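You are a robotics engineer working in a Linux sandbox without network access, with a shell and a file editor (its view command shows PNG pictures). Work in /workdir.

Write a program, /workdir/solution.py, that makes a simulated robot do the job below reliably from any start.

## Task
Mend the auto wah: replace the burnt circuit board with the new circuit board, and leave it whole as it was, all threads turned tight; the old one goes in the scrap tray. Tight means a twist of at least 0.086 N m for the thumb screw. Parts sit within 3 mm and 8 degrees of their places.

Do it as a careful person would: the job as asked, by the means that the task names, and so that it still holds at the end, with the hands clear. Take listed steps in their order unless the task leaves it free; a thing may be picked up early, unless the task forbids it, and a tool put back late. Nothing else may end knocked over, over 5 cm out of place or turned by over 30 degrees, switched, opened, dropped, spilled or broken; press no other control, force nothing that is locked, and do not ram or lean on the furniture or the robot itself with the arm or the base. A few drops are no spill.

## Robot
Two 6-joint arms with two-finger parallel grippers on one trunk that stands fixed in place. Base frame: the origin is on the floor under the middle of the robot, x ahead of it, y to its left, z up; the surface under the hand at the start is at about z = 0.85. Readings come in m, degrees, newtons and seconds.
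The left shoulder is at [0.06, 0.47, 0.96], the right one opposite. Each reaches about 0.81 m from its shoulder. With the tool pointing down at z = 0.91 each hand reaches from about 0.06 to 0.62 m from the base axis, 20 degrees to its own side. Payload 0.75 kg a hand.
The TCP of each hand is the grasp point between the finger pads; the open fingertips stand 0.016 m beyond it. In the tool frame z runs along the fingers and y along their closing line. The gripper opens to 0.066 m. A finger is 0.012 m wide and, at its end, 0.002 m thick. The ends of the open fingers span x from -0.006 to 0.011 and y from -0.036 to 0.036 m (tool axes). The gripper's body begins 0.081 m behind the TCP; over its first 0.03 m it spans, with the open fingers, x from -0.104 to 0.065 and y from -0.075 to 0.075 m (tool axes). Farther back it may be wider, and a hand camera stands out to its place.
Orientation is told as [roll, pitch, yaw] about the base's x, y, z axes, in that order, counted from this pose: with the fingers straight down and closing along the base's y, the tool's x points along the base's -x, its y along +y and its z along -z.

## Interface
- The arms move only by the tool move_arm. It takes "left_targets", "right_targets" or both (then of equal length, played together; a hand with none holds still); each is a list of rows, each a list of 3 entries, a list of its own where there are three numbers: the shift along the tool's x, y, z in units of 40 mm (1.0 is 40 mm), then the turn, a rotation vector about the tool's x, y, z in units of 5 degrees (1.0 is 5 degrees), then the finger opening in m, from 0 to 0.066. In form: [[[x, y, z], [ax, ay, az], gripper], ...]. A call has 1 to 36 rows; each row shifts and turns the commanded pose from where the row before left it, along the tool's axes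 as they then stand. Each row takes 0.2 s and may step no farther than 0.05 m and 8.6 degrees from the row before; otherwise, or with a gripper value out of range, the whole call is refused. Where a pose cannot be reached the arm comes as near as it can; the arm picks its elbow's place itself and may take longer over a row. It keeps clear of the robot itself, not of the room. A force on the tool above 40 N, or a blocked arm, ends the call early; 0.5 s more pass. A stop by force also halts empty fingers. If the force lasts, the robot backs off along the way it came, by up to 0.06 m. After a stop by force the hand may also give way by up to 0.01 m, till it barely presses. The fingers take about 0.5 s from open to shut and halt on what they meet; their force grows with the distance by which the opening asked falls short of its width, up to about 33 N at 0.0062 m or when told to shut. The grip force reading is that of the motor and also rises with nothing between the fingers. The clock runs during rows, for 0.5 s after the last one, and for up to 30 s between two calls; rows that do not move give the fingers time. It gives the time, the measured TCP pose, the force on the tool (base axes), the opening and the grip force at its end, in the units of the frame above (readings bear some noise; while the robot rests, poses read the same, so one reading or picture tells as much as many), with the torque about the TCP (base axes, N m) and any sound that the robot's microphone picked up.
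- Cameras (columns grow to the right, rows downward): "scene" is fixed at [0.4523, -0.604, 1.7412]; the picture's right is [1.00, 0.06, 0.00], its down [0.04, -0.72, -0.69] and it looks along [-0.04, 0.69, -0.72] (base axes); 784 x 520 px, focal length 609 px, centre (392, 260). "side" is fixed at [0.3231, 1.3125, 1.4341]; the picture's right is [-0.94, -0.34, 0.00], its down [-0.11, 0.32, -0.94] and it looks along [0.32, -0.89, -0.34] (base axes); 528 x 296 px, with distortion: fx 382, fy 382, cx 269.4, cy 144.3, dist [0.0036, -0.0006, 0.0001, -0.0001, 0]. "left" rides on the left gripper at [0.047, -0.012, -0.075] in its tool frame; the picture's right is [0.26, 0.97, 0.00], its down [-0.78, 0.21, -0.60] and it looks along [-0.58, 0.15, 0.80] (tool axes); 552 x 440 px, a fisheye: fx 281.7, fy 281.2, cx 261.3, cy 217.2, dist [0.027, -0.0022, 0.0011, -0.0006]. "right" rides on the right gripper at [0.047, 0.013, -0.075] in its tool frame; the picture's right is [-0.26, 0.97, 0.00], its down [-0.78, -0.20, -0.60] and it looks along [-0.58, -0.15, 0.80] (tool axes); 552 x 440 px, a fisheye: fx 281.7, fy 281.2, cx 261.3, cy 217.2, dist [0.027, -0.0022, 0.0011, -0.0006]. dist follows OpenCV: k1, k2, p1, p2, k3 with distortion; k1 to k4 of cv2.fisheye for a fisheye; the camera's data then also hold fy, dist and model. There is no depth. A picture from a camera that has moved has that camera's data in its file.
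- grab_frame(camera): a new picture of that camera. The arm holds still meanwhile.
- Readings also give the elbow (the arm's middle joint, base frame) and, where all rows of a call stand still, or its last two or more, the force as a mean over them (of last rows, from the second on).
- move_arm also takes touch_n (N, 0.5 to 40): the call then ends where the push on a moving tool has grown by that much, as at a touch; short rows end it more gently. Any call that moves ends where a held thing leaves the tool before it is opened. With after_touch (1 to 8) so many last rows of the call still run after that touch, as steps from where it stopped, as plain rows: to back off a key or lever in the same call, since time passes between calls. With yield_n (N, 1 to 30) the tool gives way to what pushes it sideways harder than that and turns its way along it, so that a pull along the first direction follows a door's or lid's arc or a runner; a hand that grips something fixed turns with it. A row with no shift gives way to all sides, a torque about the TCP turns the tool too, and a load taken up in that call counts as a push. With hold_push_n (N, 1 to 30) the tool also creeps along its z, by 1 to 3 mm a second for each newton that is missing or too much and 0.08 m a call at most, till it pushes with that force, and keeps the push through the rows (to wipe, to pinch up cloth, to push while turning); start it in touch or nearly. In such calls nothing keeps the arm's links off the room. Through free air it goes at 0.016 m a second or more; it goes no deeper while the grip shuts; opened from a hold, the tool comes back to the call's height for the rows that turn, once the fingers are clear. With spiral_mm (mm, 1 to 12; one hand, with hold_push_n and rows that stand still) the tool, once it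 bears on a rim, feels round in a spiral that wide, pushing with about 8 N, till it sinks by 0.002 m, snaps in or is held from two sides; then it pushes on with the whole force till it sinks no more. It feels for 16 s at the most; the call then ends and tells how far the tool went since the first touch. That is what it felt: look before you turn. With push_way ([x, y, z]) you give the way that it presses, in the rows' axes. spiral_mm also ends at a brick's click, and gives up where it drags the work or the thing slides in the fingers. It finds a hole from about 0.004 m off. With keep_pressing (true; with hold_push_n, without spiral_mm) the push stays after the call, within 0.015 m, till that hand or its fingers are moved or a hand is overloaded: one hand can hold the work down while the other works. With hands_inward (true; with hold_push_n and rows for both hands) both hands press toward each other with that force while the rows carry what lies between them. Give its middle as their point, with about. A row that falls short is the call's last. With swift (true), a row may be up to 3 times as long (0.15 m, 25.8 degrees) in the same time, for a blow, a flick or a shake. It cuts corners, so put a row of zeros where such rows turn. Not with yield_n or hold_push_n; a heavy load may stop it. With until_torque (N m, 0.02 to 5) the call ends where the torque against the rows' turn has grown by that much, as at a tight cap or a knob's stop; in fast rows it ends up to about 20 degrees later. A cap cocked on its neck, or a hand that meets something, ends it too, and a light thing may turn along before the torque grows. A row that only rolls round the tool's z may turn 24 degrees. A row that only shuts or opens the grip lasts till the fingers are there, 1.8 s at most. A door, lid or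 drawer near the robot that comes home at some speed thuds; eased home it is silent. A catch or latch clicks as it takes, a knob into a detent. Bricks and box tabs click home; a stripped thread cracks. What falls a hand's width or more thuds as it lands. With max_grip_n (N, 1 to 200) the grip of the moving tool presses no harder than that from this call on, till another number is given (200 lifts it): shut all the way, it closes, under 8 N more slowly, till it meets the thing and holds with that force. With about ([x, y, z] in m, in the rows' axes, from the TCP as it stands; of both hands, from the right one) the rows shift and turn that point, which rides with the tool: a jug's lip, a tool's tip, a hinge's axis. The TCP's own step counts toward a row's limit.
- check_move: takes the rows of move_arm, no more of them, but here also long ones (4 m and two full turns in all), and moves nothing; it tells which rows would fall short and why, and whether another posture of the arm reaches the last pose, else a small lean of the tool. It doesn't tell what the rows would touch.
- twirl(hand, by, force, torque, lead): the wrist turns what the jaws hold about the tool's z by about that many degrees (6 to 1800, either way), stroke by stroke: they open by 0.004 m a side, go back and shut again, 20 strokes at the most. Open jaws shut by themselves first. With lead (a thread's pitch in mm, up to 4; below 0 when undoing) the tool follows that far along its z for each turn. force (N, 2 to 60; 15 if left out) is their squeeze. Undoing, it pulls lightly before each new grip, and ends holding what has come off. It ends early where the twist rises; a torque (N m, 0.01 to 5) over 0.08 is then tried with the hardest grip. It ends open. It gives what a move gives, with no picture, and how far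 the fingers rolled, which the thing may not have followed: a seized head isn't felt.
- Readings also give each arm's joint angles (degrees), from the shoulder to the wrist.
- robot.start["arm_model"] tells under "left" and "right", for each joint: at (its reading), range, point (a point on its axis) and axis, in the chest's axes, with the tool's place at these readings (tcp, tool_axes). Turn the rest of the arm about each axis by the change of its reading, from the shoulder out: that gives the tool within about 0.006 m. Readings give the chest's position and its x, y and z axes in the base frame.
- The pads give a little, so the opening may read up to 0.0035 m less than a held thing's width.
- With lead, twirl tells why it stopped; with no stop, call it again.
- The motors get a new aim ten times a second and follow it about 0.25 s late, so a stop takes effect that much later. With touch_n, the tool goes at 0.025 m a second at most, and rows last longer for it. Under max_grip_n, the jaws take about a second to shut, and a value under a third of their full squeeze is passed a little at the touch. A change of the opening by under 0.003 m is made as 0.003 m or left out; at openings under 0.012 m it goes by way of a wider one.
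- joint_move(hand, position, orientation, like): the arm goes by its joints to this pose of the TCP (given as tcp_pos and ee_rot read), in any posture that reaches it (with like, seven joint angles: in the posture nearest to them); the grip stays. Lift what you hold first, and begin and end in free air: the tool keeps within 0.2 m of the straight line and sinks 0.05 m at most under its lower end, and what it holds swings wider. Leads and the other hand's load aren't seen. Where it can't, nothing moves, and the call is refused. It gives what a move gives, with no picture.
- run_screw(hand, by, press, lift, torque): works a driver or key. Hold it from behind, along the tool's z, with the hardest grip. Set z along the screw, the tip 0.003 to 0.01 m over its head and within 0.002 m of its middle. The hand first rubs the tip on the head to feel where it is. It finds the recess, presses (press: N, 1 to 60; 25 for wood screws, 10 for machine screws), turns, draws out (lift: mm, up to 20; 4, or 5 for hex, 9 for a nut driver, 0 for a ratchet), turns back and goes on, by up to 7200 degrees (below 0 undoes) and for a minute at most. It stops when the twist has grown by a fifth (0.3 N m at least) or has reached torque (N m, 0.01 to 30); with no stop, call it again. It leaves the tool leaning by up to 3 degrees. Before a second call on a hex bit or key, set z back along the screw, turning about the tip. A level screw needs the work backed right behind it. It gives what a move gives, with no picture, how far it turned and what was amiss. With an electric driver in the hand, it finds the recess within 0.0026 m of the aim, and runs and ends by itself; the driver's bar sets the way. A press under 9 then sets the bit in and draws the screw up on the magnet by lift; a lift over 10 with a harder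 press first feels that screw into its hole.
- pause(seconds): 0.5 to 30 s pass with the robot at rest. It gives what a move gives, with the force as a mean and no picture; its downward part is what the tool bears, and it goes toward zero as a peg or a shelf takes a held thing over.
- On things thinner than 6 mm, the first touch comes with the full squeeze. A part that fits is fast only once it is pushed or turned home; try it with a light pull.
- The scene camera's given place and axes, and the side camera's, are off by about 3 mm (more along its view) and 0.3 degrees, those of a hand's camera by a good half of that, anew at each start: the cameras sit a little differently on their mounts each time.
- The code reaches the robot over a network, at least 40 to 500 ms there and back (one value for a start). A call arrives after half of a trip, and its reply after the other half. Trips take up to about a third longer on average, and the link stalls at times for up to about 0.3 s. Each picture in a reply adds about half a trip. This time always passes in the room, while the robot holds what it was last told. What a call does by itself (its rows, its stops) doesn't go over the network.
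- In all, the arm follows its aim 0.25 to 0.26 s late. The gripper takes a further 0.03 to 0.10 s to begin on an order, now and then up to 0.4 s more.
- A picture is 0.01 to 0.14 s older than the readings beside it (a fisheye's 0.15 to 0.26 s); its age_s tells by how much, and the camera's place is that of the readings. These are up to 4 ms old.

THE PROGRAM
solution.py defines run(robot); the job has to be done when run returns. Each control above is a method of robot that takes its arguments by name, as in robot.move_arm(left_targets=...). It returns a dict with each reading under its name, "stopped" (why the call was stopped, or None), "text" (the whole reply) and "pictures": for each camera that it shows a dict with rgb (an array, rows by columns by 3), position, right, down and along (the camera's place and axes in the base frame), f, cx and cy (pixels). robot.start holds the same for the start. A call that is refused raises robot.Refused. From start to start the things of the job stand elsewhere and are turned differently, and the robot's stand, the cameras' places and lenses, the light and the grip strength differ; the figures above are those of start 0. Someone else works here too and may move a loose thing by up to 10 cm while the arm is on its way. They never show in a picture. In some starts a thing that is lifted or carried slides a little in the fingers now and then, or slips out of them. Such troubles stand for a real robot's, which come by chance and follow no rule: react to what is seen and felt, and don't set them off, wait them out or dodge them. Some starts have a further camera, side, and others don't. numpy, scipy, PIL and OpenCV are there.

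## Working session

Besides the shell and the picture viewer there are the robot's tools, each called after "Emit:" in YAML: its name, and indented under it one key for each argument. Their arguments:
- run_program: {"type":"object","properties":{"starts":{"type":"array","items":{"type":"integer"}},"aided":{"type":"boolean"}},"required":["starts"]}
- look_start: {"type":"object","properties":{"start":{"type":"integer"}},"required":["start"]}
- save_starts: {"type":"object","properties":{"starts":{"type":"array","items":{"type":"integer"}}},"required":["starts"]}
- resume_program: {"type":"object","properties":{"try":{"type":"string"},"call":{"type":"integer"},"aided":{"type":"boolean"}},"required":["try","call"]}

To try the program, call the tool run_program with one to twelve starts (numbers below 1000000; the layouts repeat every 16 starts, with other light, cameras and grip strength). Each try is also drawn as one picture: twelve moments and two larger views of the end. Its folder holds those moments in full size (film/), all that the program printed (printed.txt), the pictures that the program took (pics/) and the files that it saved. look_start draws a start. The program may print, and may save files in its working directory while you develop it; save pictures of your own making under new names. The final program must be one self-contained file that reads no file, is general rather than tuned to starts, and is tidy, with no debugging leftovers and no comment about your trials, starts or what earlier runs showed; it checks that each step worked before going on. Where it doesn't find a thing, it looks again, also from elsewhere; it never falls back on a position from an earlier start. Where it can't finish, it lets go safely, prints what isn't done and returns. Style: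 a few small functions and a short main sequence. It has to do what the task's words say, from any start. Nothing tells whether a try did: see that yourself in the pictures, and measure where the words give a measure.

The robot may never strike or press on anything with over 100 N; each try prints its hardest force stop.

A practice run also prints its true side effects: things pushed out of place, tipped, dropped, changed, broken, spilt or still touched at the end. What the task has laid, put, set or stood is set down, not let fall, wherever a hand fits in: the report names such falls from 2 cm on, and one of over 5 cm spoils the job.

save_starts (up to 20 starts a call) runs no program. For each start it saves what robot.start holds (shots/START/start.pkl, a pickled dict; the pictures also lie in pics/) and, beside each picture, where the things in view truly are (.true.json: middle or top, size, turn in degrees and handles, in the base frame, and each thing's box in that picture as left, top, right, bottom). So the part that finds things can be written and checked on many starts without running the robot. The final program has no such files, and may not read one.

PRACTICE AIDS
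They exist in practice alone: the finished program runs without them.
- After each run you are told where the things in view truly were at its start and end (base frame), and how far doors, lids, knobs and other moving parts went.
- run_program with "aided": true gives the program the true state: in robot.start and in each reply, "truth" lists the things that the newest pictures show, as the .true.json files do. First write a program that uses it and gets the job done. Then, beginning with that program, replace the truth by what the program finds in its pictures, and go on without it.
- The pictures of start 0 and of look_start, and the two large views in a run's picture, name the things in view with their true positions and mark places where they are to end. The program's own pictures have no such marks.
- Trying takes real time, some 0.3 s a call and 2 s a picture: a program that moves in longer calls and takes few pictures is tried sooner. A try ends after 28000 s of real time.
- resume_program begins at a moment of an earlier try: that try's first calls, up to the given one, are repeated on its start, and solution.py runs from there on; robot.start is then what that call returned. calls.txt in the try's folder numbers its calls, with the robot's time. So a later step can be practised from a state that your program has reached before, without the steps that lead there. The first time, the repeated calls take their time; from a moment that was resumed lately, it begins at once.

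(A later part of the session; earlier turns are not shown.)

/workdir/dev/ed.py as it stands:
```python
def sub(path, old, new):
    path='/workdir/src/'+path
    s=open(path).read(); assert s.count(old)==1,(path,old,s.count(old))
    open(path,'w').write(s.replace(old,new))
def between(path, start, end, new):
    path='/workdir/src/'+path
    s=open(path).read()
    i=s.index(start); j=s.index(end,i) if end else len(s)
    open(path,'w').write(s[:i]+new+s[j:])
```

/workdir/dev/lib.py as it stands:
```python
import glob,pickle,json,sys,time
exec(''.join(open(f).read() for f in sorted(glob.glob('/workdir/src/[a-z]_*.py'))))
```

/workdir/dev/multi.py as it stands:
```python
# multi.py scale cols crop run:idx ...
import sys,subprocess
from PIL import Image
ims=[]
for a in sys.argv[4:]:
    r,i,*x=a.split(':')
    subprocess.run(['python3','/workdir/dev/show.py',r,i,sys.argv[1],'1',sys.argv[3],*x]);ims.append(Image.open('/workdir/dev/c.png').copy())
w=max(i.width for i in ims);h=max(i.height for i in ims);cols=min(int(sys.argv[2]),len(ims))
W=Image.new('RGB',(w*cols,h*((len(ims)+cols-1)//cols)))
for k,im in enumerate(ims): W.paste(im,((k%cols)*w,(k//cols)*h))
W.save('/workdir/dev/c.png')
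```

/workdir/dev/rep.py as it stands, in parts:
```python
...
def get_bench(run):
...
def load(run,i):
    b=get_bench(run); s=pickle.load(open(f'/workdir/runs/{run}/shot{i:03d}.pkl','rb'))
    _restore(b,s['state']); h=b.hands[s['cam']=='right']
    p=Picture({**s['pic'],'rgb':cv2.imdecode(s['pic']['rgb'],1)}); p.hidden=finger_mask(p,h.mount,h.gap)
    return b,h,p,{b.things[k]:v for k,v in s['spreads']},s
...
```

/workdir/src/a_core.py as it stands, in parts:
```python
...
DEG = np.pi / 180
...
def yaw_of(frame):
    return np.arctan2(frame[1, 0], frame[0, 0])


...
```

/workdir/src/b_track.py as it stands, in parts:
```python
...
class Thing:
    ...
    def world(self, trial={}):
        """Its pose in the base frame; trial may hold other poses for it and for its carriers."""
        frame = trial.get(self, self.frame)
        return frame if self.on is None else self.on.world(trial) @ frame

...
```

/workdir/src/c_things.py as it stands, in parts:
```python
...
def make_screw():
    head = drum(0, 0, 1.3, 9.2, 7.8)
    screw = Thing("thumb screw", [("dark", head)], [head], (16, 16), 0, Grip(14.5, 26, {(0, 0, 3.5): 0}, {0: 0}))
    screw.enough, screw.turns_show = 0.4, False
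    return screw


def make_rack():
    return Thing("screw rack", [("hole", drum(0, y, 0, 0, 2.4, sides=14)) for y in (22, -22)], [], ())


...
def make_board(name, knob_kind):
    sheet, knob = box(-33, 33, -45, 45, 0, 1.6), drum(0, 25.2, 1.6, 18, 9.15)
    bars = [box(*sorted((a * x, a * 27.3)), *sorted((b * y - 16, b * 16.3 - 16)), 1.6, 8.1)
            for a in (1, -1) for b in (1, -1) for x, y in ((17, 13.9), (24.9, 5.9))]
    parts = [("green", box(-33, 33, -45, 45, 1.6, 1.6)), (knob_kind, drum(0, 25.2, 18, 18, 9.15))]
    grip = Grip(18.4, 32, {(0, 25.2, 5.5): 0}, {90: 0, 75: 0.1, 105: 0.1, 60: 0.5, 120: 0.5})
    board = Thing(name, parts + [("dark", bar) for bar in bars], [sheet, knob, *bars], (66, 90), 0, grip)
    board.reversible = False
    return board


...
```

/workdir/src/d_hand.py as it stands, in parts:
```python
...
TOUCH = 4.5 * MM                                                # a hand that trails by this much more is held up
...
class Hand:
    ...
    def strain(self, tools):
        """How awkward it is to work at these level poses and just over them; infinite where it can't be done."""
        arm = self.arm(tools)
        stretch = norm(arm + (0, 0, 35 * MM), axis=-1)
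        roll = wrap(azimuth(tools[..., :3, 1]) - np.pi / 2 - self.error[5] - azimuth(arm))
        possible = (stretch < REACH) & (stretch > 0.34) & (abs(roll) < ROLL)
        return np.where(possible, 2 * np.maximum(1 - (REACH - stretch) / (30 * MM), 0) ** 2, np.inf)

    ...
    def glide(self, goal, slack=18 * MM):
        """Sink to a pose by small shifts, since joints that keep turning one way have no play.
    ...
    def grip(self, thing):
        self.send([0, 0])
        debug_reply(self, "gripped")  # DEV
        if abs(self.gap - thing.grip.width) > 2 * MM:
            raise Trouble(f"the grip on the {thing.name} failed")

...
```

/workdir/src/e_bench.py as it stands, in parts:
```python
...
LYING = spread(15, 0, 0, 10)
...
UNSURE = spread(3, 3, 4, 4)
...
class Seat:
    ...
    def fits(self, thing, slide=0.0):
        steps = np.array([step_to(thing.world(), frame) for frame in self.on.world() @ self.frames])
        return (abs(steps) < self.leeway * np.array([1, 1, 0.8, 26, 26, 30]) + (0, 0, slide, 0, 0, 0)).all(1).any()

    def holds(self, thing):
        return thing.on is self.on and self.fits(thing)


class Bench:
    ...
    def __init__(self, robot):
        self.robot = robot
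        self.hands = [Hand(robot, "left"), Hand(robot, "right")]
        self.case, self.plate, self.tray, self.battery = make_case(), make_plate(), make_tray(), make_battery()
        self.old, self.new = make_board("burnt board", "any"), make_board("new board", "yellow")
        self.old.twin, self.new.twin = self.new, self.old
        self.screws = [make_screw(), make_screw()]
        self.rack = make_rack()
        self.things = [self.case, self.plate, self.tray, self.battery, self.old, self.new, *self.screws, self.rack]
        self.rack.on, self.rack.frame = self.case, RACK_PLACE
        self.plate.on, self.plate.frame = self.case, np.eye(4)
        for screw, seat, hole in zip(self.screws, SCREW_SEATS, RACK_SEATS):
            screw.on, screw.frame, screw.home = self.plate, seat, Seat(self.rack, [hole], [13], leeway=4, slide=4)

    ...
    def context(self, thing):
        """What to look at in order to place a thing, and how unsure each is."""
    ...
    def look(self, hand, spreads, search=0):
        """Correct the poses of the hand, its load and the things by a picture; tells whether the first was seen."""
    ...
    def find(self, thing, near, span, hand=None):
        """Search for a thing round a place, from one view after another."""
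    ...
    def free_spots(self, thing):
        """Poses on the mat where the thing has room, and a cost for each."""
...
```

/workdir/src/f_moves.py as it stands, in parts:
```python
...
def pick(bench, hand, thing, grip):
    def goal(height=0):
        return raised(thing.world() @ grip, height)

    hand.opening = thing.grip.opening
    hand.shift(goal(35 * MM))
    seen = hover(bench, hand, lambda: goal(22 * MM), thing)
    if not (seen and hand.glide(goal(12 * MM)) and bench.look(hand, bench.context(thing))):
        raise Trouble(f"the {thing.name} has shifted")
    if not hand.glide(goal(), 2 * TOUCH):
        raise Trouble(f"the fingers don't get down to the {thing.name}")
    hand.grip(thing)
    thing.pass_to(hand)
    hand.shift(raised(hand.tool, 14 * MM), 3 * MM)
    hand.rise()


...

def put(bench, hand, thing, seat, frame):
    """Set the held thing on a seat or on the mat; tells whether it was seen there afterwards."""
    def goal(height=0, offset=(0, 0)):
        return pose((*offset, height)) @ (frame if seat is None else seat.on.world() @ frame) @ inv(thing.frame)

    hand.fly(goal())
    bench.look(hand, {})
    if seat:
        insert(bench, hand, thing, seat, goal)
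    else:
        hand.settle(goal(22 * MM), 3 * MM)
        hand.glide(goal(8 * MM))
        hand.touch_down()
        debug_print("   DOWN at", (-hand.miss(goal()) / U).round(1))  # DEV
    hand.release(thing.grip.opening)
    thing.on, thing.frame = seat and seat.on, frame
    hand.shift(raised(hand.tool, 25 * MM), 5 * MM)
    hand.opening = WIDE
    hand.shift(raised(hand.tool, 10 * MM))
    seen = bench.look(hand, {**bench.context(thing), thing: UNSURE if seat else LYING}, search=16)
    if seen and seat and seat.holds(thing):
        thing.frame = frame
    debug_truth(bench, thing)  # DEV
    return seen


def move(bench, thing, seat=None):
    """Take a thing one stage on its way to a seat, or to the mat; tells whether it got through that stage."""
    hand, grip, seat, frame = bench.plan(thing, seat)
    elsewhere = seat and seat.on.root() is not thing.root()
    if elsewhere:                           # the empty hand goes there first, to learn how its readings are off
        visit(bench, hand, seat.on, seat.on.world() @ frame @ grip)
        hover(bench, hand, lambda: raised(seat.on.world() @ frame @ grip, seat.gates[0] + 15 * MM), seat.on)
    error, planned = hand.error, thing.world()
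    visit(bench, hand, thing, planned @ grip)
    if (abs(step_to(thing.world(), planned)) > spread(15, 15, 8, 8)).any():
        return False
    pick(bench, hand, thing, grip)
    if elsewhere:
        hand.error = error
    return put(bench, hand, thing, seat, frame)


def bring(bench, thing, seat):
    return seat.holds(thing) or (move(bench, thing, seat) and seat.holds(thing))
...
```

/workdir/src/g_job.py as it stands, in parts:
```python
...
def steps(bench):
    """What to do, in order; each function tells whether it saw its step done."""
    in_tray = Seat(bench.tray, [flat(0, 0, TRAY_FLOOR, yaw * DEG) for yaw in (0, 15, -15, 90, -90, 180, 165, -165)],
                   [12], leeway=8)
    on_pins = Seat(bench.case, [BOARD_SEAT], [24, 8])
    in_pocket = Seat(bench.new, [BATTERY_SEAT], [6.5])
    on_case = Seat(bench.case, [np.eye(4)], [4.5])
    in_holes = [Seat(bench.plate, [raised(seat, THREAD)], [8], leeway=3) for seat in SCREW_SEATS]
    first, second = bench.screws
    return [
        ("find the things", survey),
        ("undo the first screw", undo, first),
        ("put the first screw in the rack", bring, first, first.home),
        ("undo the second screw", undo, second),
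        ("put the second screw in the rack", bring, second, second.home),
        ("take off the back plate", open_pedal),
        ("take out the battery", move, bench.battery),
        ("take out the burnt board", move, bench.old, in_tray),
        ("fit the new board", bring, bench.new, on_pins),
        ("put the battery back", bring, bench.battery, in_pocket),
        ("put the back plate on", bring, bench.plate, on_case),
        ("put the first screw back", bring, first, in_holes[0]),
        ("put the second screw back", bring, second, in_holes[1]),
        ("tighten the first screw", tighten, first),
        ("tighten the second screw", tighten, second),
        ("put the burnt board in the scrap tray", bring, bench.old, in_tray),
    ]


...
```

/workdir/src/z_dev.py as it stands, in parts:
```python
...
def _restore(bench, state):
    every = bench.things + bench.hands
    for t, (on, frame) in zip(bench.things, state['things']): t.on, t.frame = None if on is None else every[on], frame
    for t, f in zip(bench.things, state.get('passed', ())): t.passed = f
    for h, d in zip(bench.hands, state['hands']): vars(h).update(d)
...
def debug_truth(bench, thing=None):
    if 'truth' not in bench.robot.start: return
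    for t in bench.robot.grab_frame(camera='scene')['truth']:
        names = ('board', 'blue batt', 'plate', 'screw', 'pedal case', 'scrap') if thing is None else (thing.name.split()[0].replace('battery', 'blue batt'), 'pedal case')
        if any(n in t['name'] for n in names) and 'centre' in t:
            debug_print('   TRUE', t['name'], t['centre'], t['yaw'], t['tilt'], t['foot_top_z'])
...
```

View /workdir/dev/c.png

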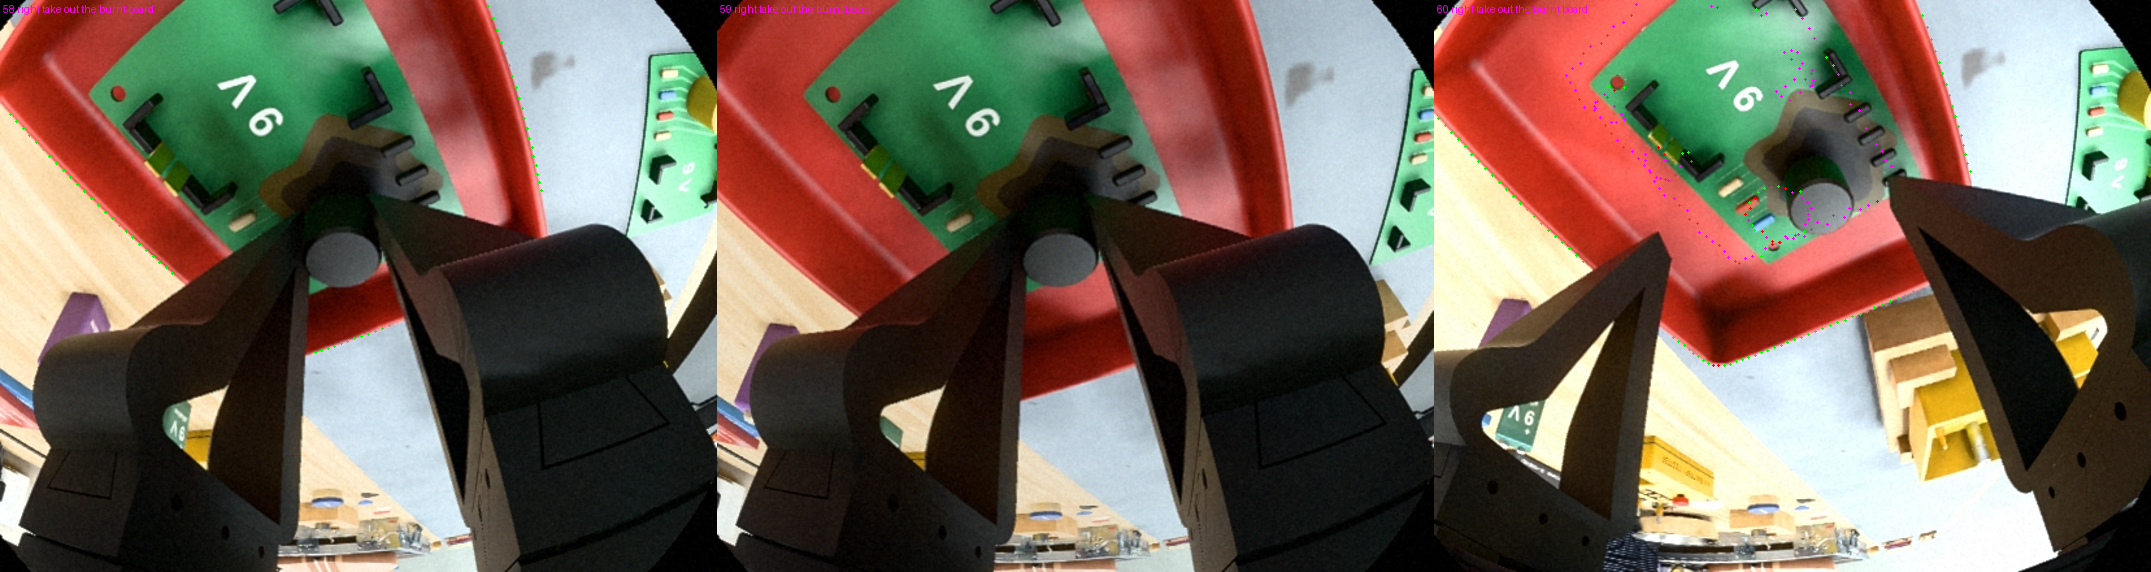

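```bash
cd /workdir; cat > dev/t10.py <<'EOF'
exec(open('/workdir/dev/rep.py').read())
run='027_start45'
b=get_bench(run);left,n,state=pickle.load(open(f'/workdir/runs/{run}/ckpt0485.pkl','rb'));_restore(b,state)
for t in b.things: print(t.name,t.on and t.on.name,t.world()[:3,3].round(3),round(yaw_of(t.world())/DEG))
t=b.old;spots,costs=b.free_spots(t);print(len(spots),sorted({tuple(s[:2,3].round(3)) for s in spots}))
for h in b.hands:
    a=h.strain(t.world()@t.grip.tools);e=h.strain(spots[:,None]@t.grip.tools)
    print(h.side,np.isfinite(a).sum(),np.isfinite(e).any(1).sum(),np.isfinite(a+e).any(1).sum())
EOF
python3 dev/t10.py; for r in 35 40; do grep -B9 "TROUBLE" runs/027_start$r/log.txt | cut -c1-330; grep -A12 "TROUBLE" runs/027_start$r/log.txt | grep "TRUE new\|TRUE scrap\|TRUE wah"; done
```

```text
   LOOK 62 #484 left [-0.4  0.3 -2.8  1.6 -2.1 -1.8] board 0.87 [287.0, -102.3, 850.0] [0.0, 0.0, 10.6]
   miss [  0.1   1.2 -14.4   1.4   0.8  -0.1] bias [ 2.  -2.4 -1.1  0.5  0.2 -0.3] 
   miss [ 0.3 -1.7  4.2 -1.   0.2  0.2] bias [ 2.1 -3.   1.3  0.   0.1 -0.2] 
   LOOK 63 #488 left [-1.   1.3 -3.2  1.6 -2.2 -2.3] board 0.83 [287.0, -102.3, 850.0] [0.0, 0.0, 10.6]
   miss [ 0.2  1.1 -1.7 -0.1  0.2 -0.1] bias [ 2.1 -2.6  0.6  0.   0.  -0.2] 
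   LOOK 64 #491 left [-1.3  1.3 -3.2  1.5 -2.2 -2.3] board 0.85 [287.0, -102.3, 850.0] [0.0, 0.0, 10.6]
   glide 0.4,1.2,-12.0/0.0 -0.9,1.5,-12.3/3.3 -0.7,1.2,-5.8/-0.2 -0.6,0.6,-1.6/-1.4 -0.3,-0.5,2.2/-3.6 rot [ 0.   0.2 -0.1]
   LOOK 65 #497 left [-1.2  1.6 -3.1  1.5 -2.3 -2.4] board 0.82 [287.0, -102.3, 850.0] [0.0, 0.0, 10.6]
   glide! 0.2,-1.2,-8.8/0.0 0.1,-0.8,-9.0/2.7 -0.6,-0.6,-9.4/5.7 -1.2,0.9,-9.7/8.9 -0.5,1.7,-7.2/9.4 rot [0.8 0.6 0.1]
!!! TROUBLE the fingers don't get down to the new board #501 t=636
   TRUE new circuit board [0.289, -0.105, 0.859] -79.0 0 [0.85, 0.868]
   TRUE scrap tray [0.434, -0.112, 0.864] -72.0 0 [0.85, 0.878]
   TRUE wah pedal case [0.36, 0.07, 0.883] -90.0 0 [0.858, 0.908]
   miss [-2.3 -2.8  2.5 -0.6  0.  -0.2] bias [ 0.8 -2.5  2.8 -0.8 -0.2 -0.4] 
   miss [-0.3 -0.1  0.9  0.5 -0.4 -0. ] bias [ 0.8 -2.5  3.1 -0.8 -0.2 -0.4] 
   LOOK 64 #509 left [ 3.8 -0.8 -1.8 -2.3  2.6  3.2] board 0.79 [285.6, -89.0, 850.0] [0.0, 0.0, 6.4]
   miss [2.7 1.6 3.2 0.2 0.3 0.3] bias [ 2.4 -1.9  4.8 -0.7 -0.1 -0.2] 
   miss [ 0.2  1.2 -1.3  0.3 -0.1 -0.1] bias [ 2.5 -1.5  4.4 -0.6 -0.1 -0.3] 
   LOOK 65 #513 left [ 3.8 -0.9 -1.8 -2.1  2.6  3.2] board 0.80 [285.6, -89.0, 850.0] [0.0, 0.0, 6.4]
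   glide -0.2,1.1,-11.7/0.0 -0.5,1.6,-11.1/2.4 0.4,-0.5,-4.8/-0.9 0.3,-0.5,-2.7/-0.3 -0.0,0.2,-2.7/2.1 -0.3,0.8,-2.2/4.3 0.5,-1.3,3.5/0.8 rot [ 0.2  0.  -0.2]
   LOOK 66 #521 left [ 4.3 -1.2 -1.8 -1.9  2.7  3.3] board 0.80 [285.6, -89.0, 850.0] [0.0, 0.0, 6.4]
   glide! -0.0,-1.2,-8.4/0.0 -0.2,-1.0,-8.4/2.5 -0.4,-0.9,-8.5/5.2 -1.3,1.0,-8.6/8.0 -1.7,2.1,-7.5/9.9 rot [0.9 0.2 0.3]
!!! TROUBLE the fingers don't get down to the new board #525 t=595
   TRUE new circuit board [0.28, -0.083, 0.859] -85.0 0 [0.85, 0.868]
   TRUE scrap tray [0.432, -0.071, 0.864] -102.0 0 [0.85, 0.878]
   TRUE wah pedal case [0.359, 0.121, 0.883] -90.0 0 [0.858, 0.908]Traceback (most recent call last):
  File "/workdir/dev/t10.py", line 3, in <module>
    b=get_bench(run);left,n,state=pickle.load(open(f'/workdir/runs/{run}/ckpt0485.pkl','rb'));_restore(b,state)
                                              ~~~~^^^^^^^^^^^^^^^^^^^^^^^^^^^^^^^^^^^^^^^^^^
FileNotFoundError: [Errno 2] No such file or directory: '/workdir/runs/027_start45/ckpt0485.pkl'
```

View /workdir/runs/027_start45/film.png

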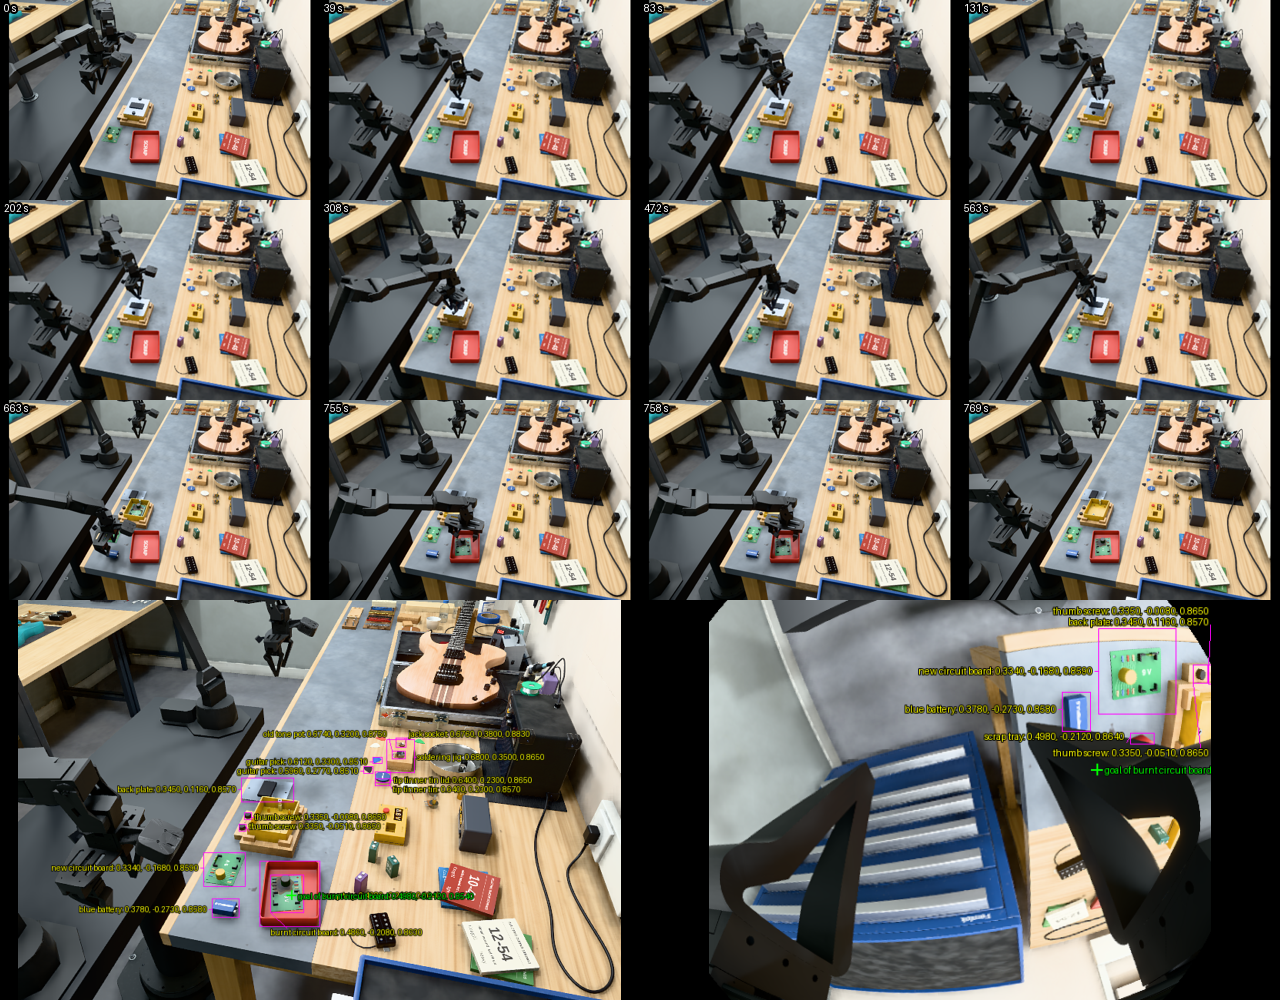

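```bash
cd /workdir; python3 - <<'EOF'
import glob,re,numpy as np
from collections import defaultdict
after=defaultdict(list);allm=defaultdict(list)
for f in sorted(glob.glob('/workdir/runs/02[67]_*/log.txt')):
    down=False;step=''
    for l in open(f):
        if 'STEP' in l: step=l.split('#')[0][9:].strip()
        if 'DOWN at' in l: down='False' not in l
        m=re.match(r'\s+LOOK (\d+) #\d+ \w+ \[.*?\] (\w+) ([\d.]+)',l)
        if m:
            allm[step,m[2]].append((float(m[3]),f[14:-8],int(m[1])))
            if down: after[step].append((float(m[3]),f[14:-8],int(m[1])));down=False
for k,v in after.items(): print(k,len(v),sorted(v)[:3])
print()
for k,v in allm.items():
    lo=[x for x in sorted(v) if x[0]>0.3]
    print(k,len(v),len(v)-len(lo),lo[:3])
EOF
```

```text
put the first screw in the rack 21 [(0.75, '027_start38', 20), (0.81, '027_start35', 19), (0.88, '026_start16', 19)]
put the second screw in the rack 22 [(0.78, '026_start16', 39), (0.81, '027_start35', 38), (0.81, '027_start41', 38)]
take off the back plate 22 [(0.94, '027_start36', 42), (0.94, '027_start47', 43), (0.96, '026_start16', 44)]
take out the battery 22 [(0.82, '026_start21', 53), (0.9, '027_start41', 48), (0.91, '027_start47', 48)]
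take out the burnt board 22 [(0.11, '027_start45', 60), (0.88, '026_start16', 61), (0.88, '026_start27', 60)]
fit the new board 26 [(0.71, '027_start37', 72), (0.72, '027_start41', 71), (0.73, '026_start21', 90)]
put the battery back 23 [(0.91, '026_start17', 73), (0.91, '027_start38', 80), (0.91, '027_start43', 85)]
put the back plate on 21 [(0.91, '027_start41', 93), (0.92, '026_start16', 97), (0.92, '026_start25', 98)]
put the first screw back 21 [(0.97, '026_start17', 91), (0.97, '026_start21', 162), (0.97, '026_start22', 98)]
put the second screw back 31 [(0.75, '027_start38', 107), (0.84, '026_start17', 99), (0.84, '026_start27', 123)]
put the burnt board in the scrap tray 8 [(0.82, '027_start46', 138), (0.86, '026_start18', 151), (0.87, '026_start18', 140)]

('', 'plate') 29 0 [(0.82, '027_start41', 1), (0.85, '027_start38', 1), (0.89, '027_start40', 1)]
('undo the first screw', 'screw') 220 0 [(0.62, '027_start45', 9), (0.66, '027_start46', 11), (0.69, '026_start16', 6)]
('put the first screw in the rack', 'screw') 88 0 [(0.75, '027_start38', 20), (0.78, '026_start18', 14), (0.81, '026_start18', 13)]
('put the first screw in the rack', 'rack') 69 0 [(0.79, '027_start40', 18), (0.85, '027_start42', 19), (0.86, '027_start36', 18)]
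('undo the second screw', 'screw') 241 0 [(0.41, '027_start37', 29), (0.41, '027_start37', 31), (0.41, '027_start38', 31)]
('put the second screw in the rack', 'screw') 88 0 [(0.5, '026_start25', 34), (0.56, '027_start39', 33), (0.59, '027_start36', 32)]
('put the second screw in the rack', 'rack') 158 44 [(0.79, '026_start18', 35), (0.79, '027_start38', 37), (0.79, '027_start43', 35)]
('take off the back plate', 'plate') 91 0 [(0.84, '027_start45', 43), (0.87, '027_start43', 39), (0.89, '026_start27', 43)]
('take out the battery', 'battery') 88 0 [(0.82, '026_start21', 53), (0.86, '026_start25', 47), (0.86, '027_start39', 47)]
('take out the burnt board', 'tray') 108 39 [(0.82, '027_start41', 50), (0.83, '027_start41', 56), (0.86, '027_start41', 51)]
('take out the burnt board', 'board') 88 1 [(0.62, '026_start16', 55), (0.63, '026_start16', 54), (0.64, '027_start35', 54)]
('fit the new board', 'board') 130 7 [(0.7, '027_start47', 63), (0.71, '027_start37', 72), (0.72, '026_start25', 66)]
('fit the new board', 'case') 144 0 [(0.73, '026_start26', 71), (0.77, '026_start25', 71), (0.79, '026_start28', 70)]
('put the battery back', 'board') 186 0 [(0.74, '026_start16', 79), (0.74, '027_start47', 73), (0.76, '026_start18', 70)]
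('put the battery back', 'battery') 100 3 [(0.68, '026_start25', 77), (0.73, '026_start26', 77), (0.75, '026_start21', 139)]
('put the back plate on', 'case') 44 0 [(0.88, '027_start47', 94), (0.9, '026_start18', 79), (0.91, '026_start16', 88)]
('put the back plate on', 'plate') 90 0 [(0.91, '027_start41', 85), (0.91, '027_start41', 86), (0.91, '027_start41', 93)]
('put the first screw back', 'screw') 85 0 [(0.84, '026_start22', 93), (0.84, '027_start38', 93), (0.91, '026_start31', 185)]
('put the first screw back', 'plate') 65 0 [(0.87, '027_start41', 100), (0.93, '026_start27', 114), (0.94, '027_start36', 96)]
('put the second screw back', 'screw') 125 0 [(0.75, '027_start38', 102), (0.75, '027_start38', 107), (0.78, '026_start18', 107)]
('put the second screw back', 'plate') 115 0 [(0.79, '027_start36', 104), (0.84, '026_start27', 122), (0.84, '027_start43', 112)]
('tighten the first screw', 'screw') 237 0 [(0.38, '027_start47', 135), (0.41, '026_start16', 119), (0.41, '027_start46', 115)]
('tighten the second screw', 'screw') 241 0 [(0.5, '027_start38', 127), (0.56, '027_start46', 124), (0.59, '027_start38', 122)]
('put the burnt board in the scrap tray', 'board') 47 9 [(0.8, '026_start18', 145), (0.8, '026_start18', 146), (0.81, '026_start17', 144)]
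('put the burnt board in the scrap tray', 'tray') 39 0 [(0.93, '026_start18', 142), (0.94, '026_start17', 139), (0.94, '026_start18', 141)]
```

```bash
cd /workdir; python3 dev/multi.py 2.6 4 150,40,390,280 027_start37:29 027_start38:31 027_start47:135 026_start16:119 027_start46:115 027_start38:127 026_start25:34 027_start45:9; cp dev/c.png dev/c2.png; python3 dev/multi.py 1.5 3 - 026_start16:55 027_start35:54 027_start37:72
```

```text
(no output)
```

View /workdir/dev/c2.png

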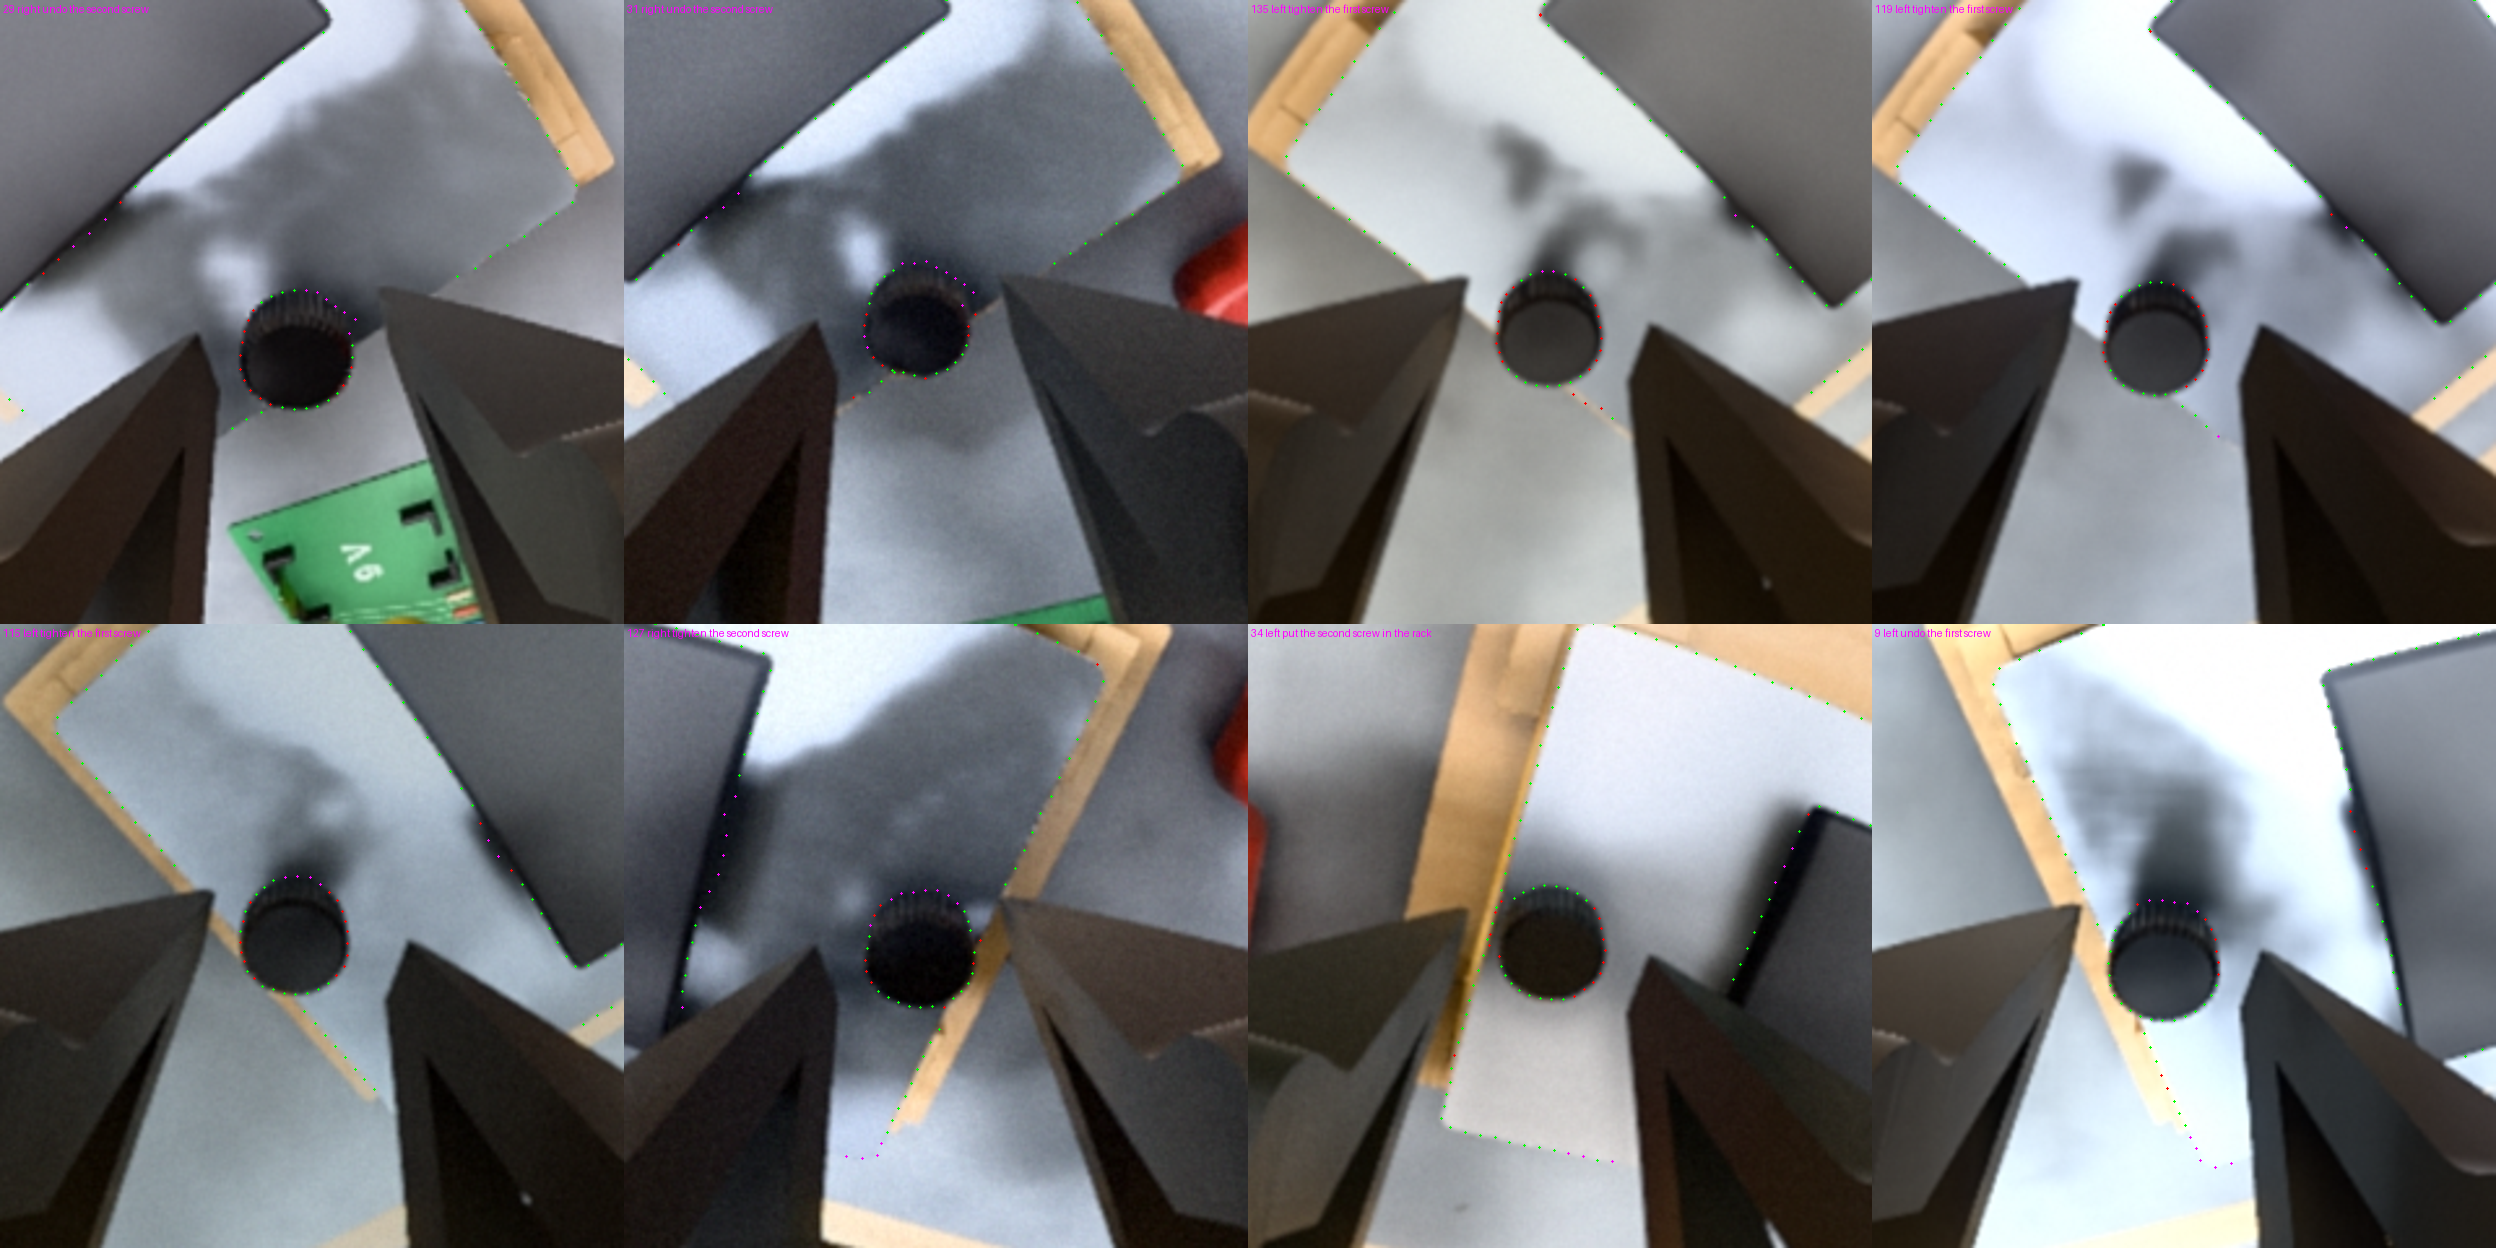

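View /workdir/dev/c.png

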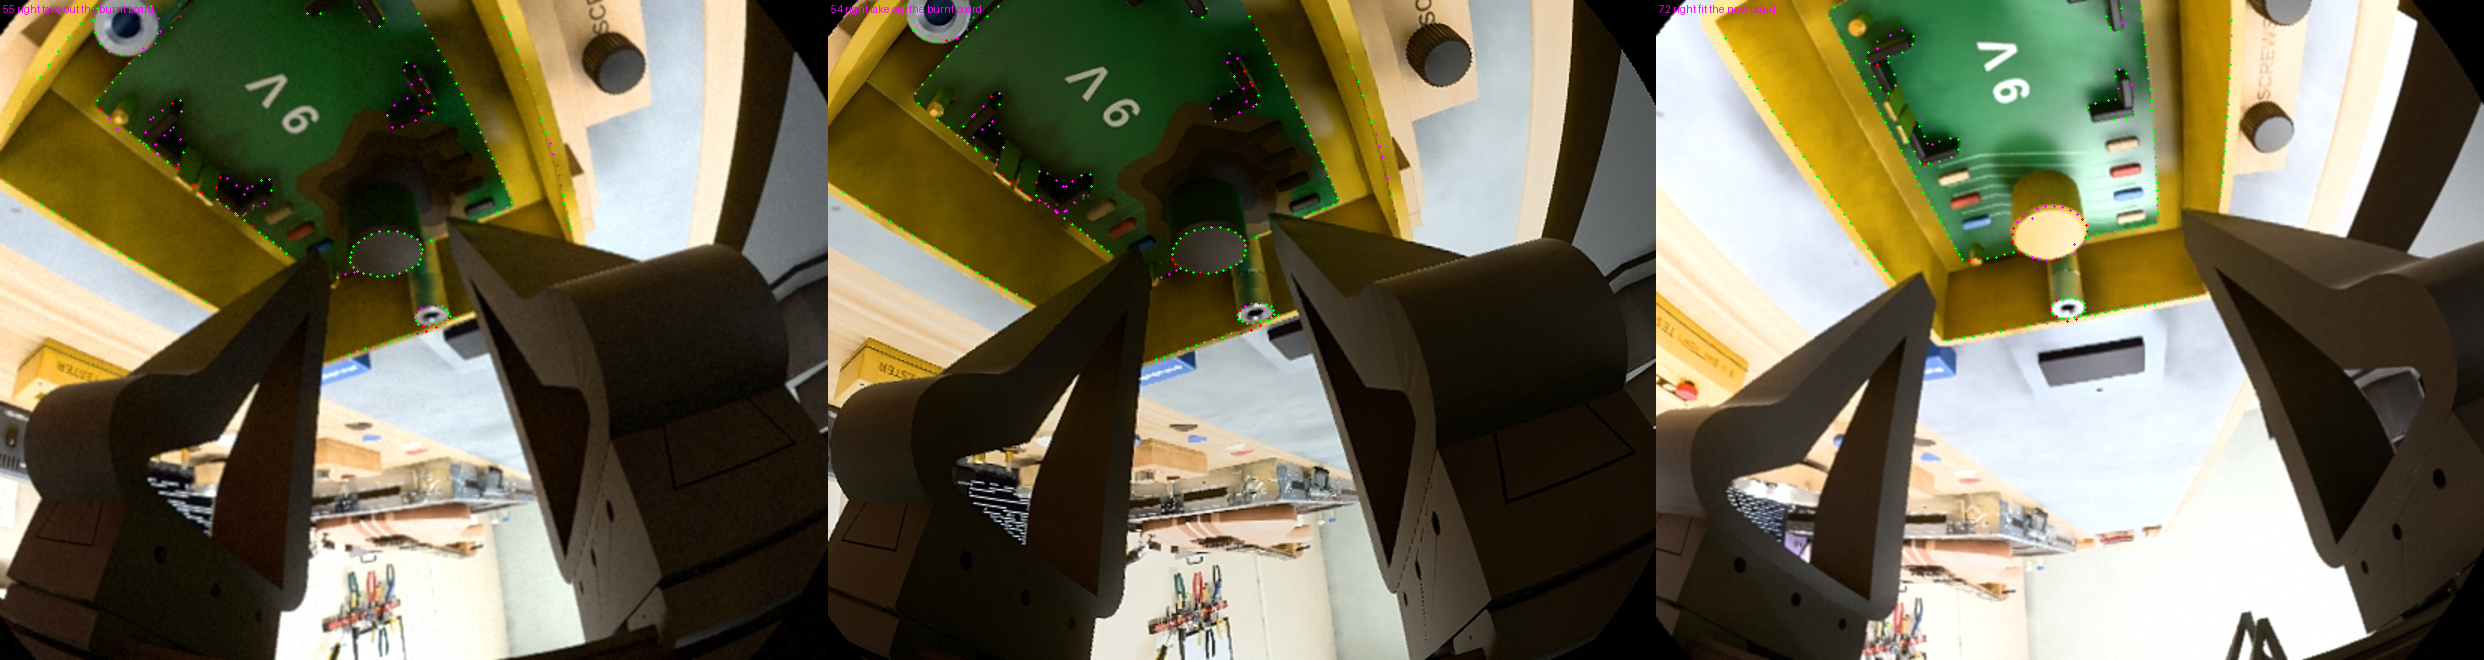

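```bash
cd /workdir; python3 - <<'EOF'
exec(open('/workdir/dev/ed.py').read())
sub('c_things.py','screw.enough, screw.turns_show = 0.4, False','screw.enough, screw.turns_show = 0.3, False')
sub('c_things.py','    board.reversible = False\n','    board.enough, board.reversible = 0.5, False\n')
sub('f_moves.py','if not hand.glide(goal(), 2 * TOUCH):','if not hand.glide(goal(), 3 * TOUCH):')
sub('f_moves.py','''    """Set the held thing on a seat or on the mat; tells whether it was seen there afterwards."""''','''    """Set the held thing on a seat or on the mat, and see where it lies afterwards."""''')
sub('f_moves.py','''    seen = bench.look(hand, {**bench.context(thing), thing: UNSURE if seat else LYING}, search=16)
    if seen and seat and seat.holds(thing):
        thing.frame = frame
    debug_truth(bench, thing)  # DEV
    return seen
''','''    if not bench.look(hand, {**bench.context(thing), thing: UNSURE if seat else LYING}, search=16):
        bench.find(thing, thing.world(), 0.13, hand)
    if seat and seat.fits(thing):
        thing.on, thing.frame = seat.on, frame
    debug_truth(bench, thing)  # DEV
''')
sub('f_moves.py','''    return put(bench, hand, thing, seat, frame)


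def bring''','''    put(bench, hand, thing, seat, frame)
    return True


def bring''')
sub('g_job.py','[12], leeway=8)','[12], leeway=18)')
sub('e_bench.py','''        self.rack = make_rack()
''','''        self.screws[0].twin, self.screws[1].twin = self.screws[::-1]
        self.rack = make_rack()
''')
EOF
grep -n "def put" -A32 src/f_moves.py; ls runs/027_start45/ckpt*; grep "STEP" runs/027_start45/log.txt
```

```text
81:def put(bench, hand, thing, seat, frame):
82-    """Set the held thing on a seat or on the mat, and see where it lies afterwards."""
83-    def goal(height=0, offset=(0, 0)):
84-        return pose((*offset, height)) @ (frame if seat is None else seat.on.world() @ frame) @ inv(thing.frame)
85-
86-    hand.fly(goal())
87-    bench.look(hand, {})
88-    if seat:
89-        insert(bench, hand, thing, seat, goal)
90-    else:
91-        hand.settle(goal(22 * MM), 3 * MM)
92-        hand.glide(goal(8 * MM))
93-        hand.touch_down()
94-        debug_print("   DOWN at", (-hand.miss(goal()) / U).round(1))  # DEV
95-    hand.release(thing.grip.opening)
96-    thing.on, thing.frame = seat and seat.on, frame
97-    hand.shift(raised(hand.tool, 25 * MM), 5 * MM)
98-    hand.opening = WIDE
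99-    hand.shift(raised(hand.tool, 10 * MM))
100-    if not bench.look(hand, {**bench.context(thing), thing: UNSURE if seat else LYING}, search=16):
101-        bench.find(thing, thing.world(), 0.13, hand)
102-    if seat and seat.fits(thing):
103-        thing.on, thing.frame = seat.on, frame
104-    debug_truth(bench, thing)  # DEV
105-
106-
107-def move(bench, thing, seat=None):
108-    """Take a thing one stage on its way to a seat, or to the mat; tells whether it got through that stage."""
109-    hand, grip, seat, frame = bench.plan(thing, seat)
110-    elsewhere = seat and seat.on.root() is not thing.root()
111-    if elsewhere:                           # the empty hand goes there first, to learn how its readings are off
112-        visit(bench, hand, seat.on, seat.on.world() @ frame @ grip)
113-        hover(bench, hand, lambda: raised(seat.on.world() @ frame @ grip, seat.gates[0] + 15 * MM), seat.on)
runs/027_start45/ckpt0011.pkl
runs/027_start45/ckpt0095.pkl
runs/027_start45/ckpt0156.pkl
runs/027_start45/ckpt0266.pkl
runs/027_start45/ckpt0325.pkl
runs/027_start45/ckpt0372.pkl
runs/027_start45/ckpt0419.pkl
runs/027_start45/ckpt0486.pkl
runs/027_start45/ckpt0487.pkl
runs/027_start45/ckpt0488.pkl
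runs/027_start45/ckpt0489.pkl
runs/027_start45/ckpt0490.pkl
runs/027_start45/ckpt0491.pkl
runs/027_start45/ckpt0492.pkl
=== STEP undo the first screw #11 t=28
=== STEP put the first screw in the rack #95 t=182
=== STEP undo the second screw #156 t=261
=== STEP put the second screw in the rack #266 t=456
=== STEP take off the back plate #325 t=533
=== STEP take out the battery #372 t=597
=== STEP take out the burnt board #419 t=662
```

```bash
cd /workdir; ls; ls src; wc -l src/*.py; cat mk.sh; ls runs | tail -15
```

```text
__pycache__
dev
mk.sh
pics
runs
shots
solution.py
src
src_old1
src_old2
src_old3
src_old4
src_old5
start0
a_core.py
b_track.py
c_things.py
d_hand.py
e_bench.py
f_moves.py
g_job.py
z_dev.py
  250 src/a_core.py
  159 src/b_track.py
   87 src/c_things.py
  227 src/d_hand.py
  189 src/e_bench.py
  198 src/f_moves.py
   86 src/g_job.py
  103 src/z_dev.py
 1299 total
#!/bin/bash
# mk.sh [python line to append]
cd /workdir; cat src/[a-y]_*.py src/z_dev.py > solution.py; for l in "$@"; do echo "$l" >> solution.py; done; python3 -m py_compile solution.py
026_start27
026_start28
026_start31
027_start35
027_start36
027_start37
027_start38
027_start39
027_start40
027_start41
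027_start42
027_start43
027_start45
027_start46
027_start47
```

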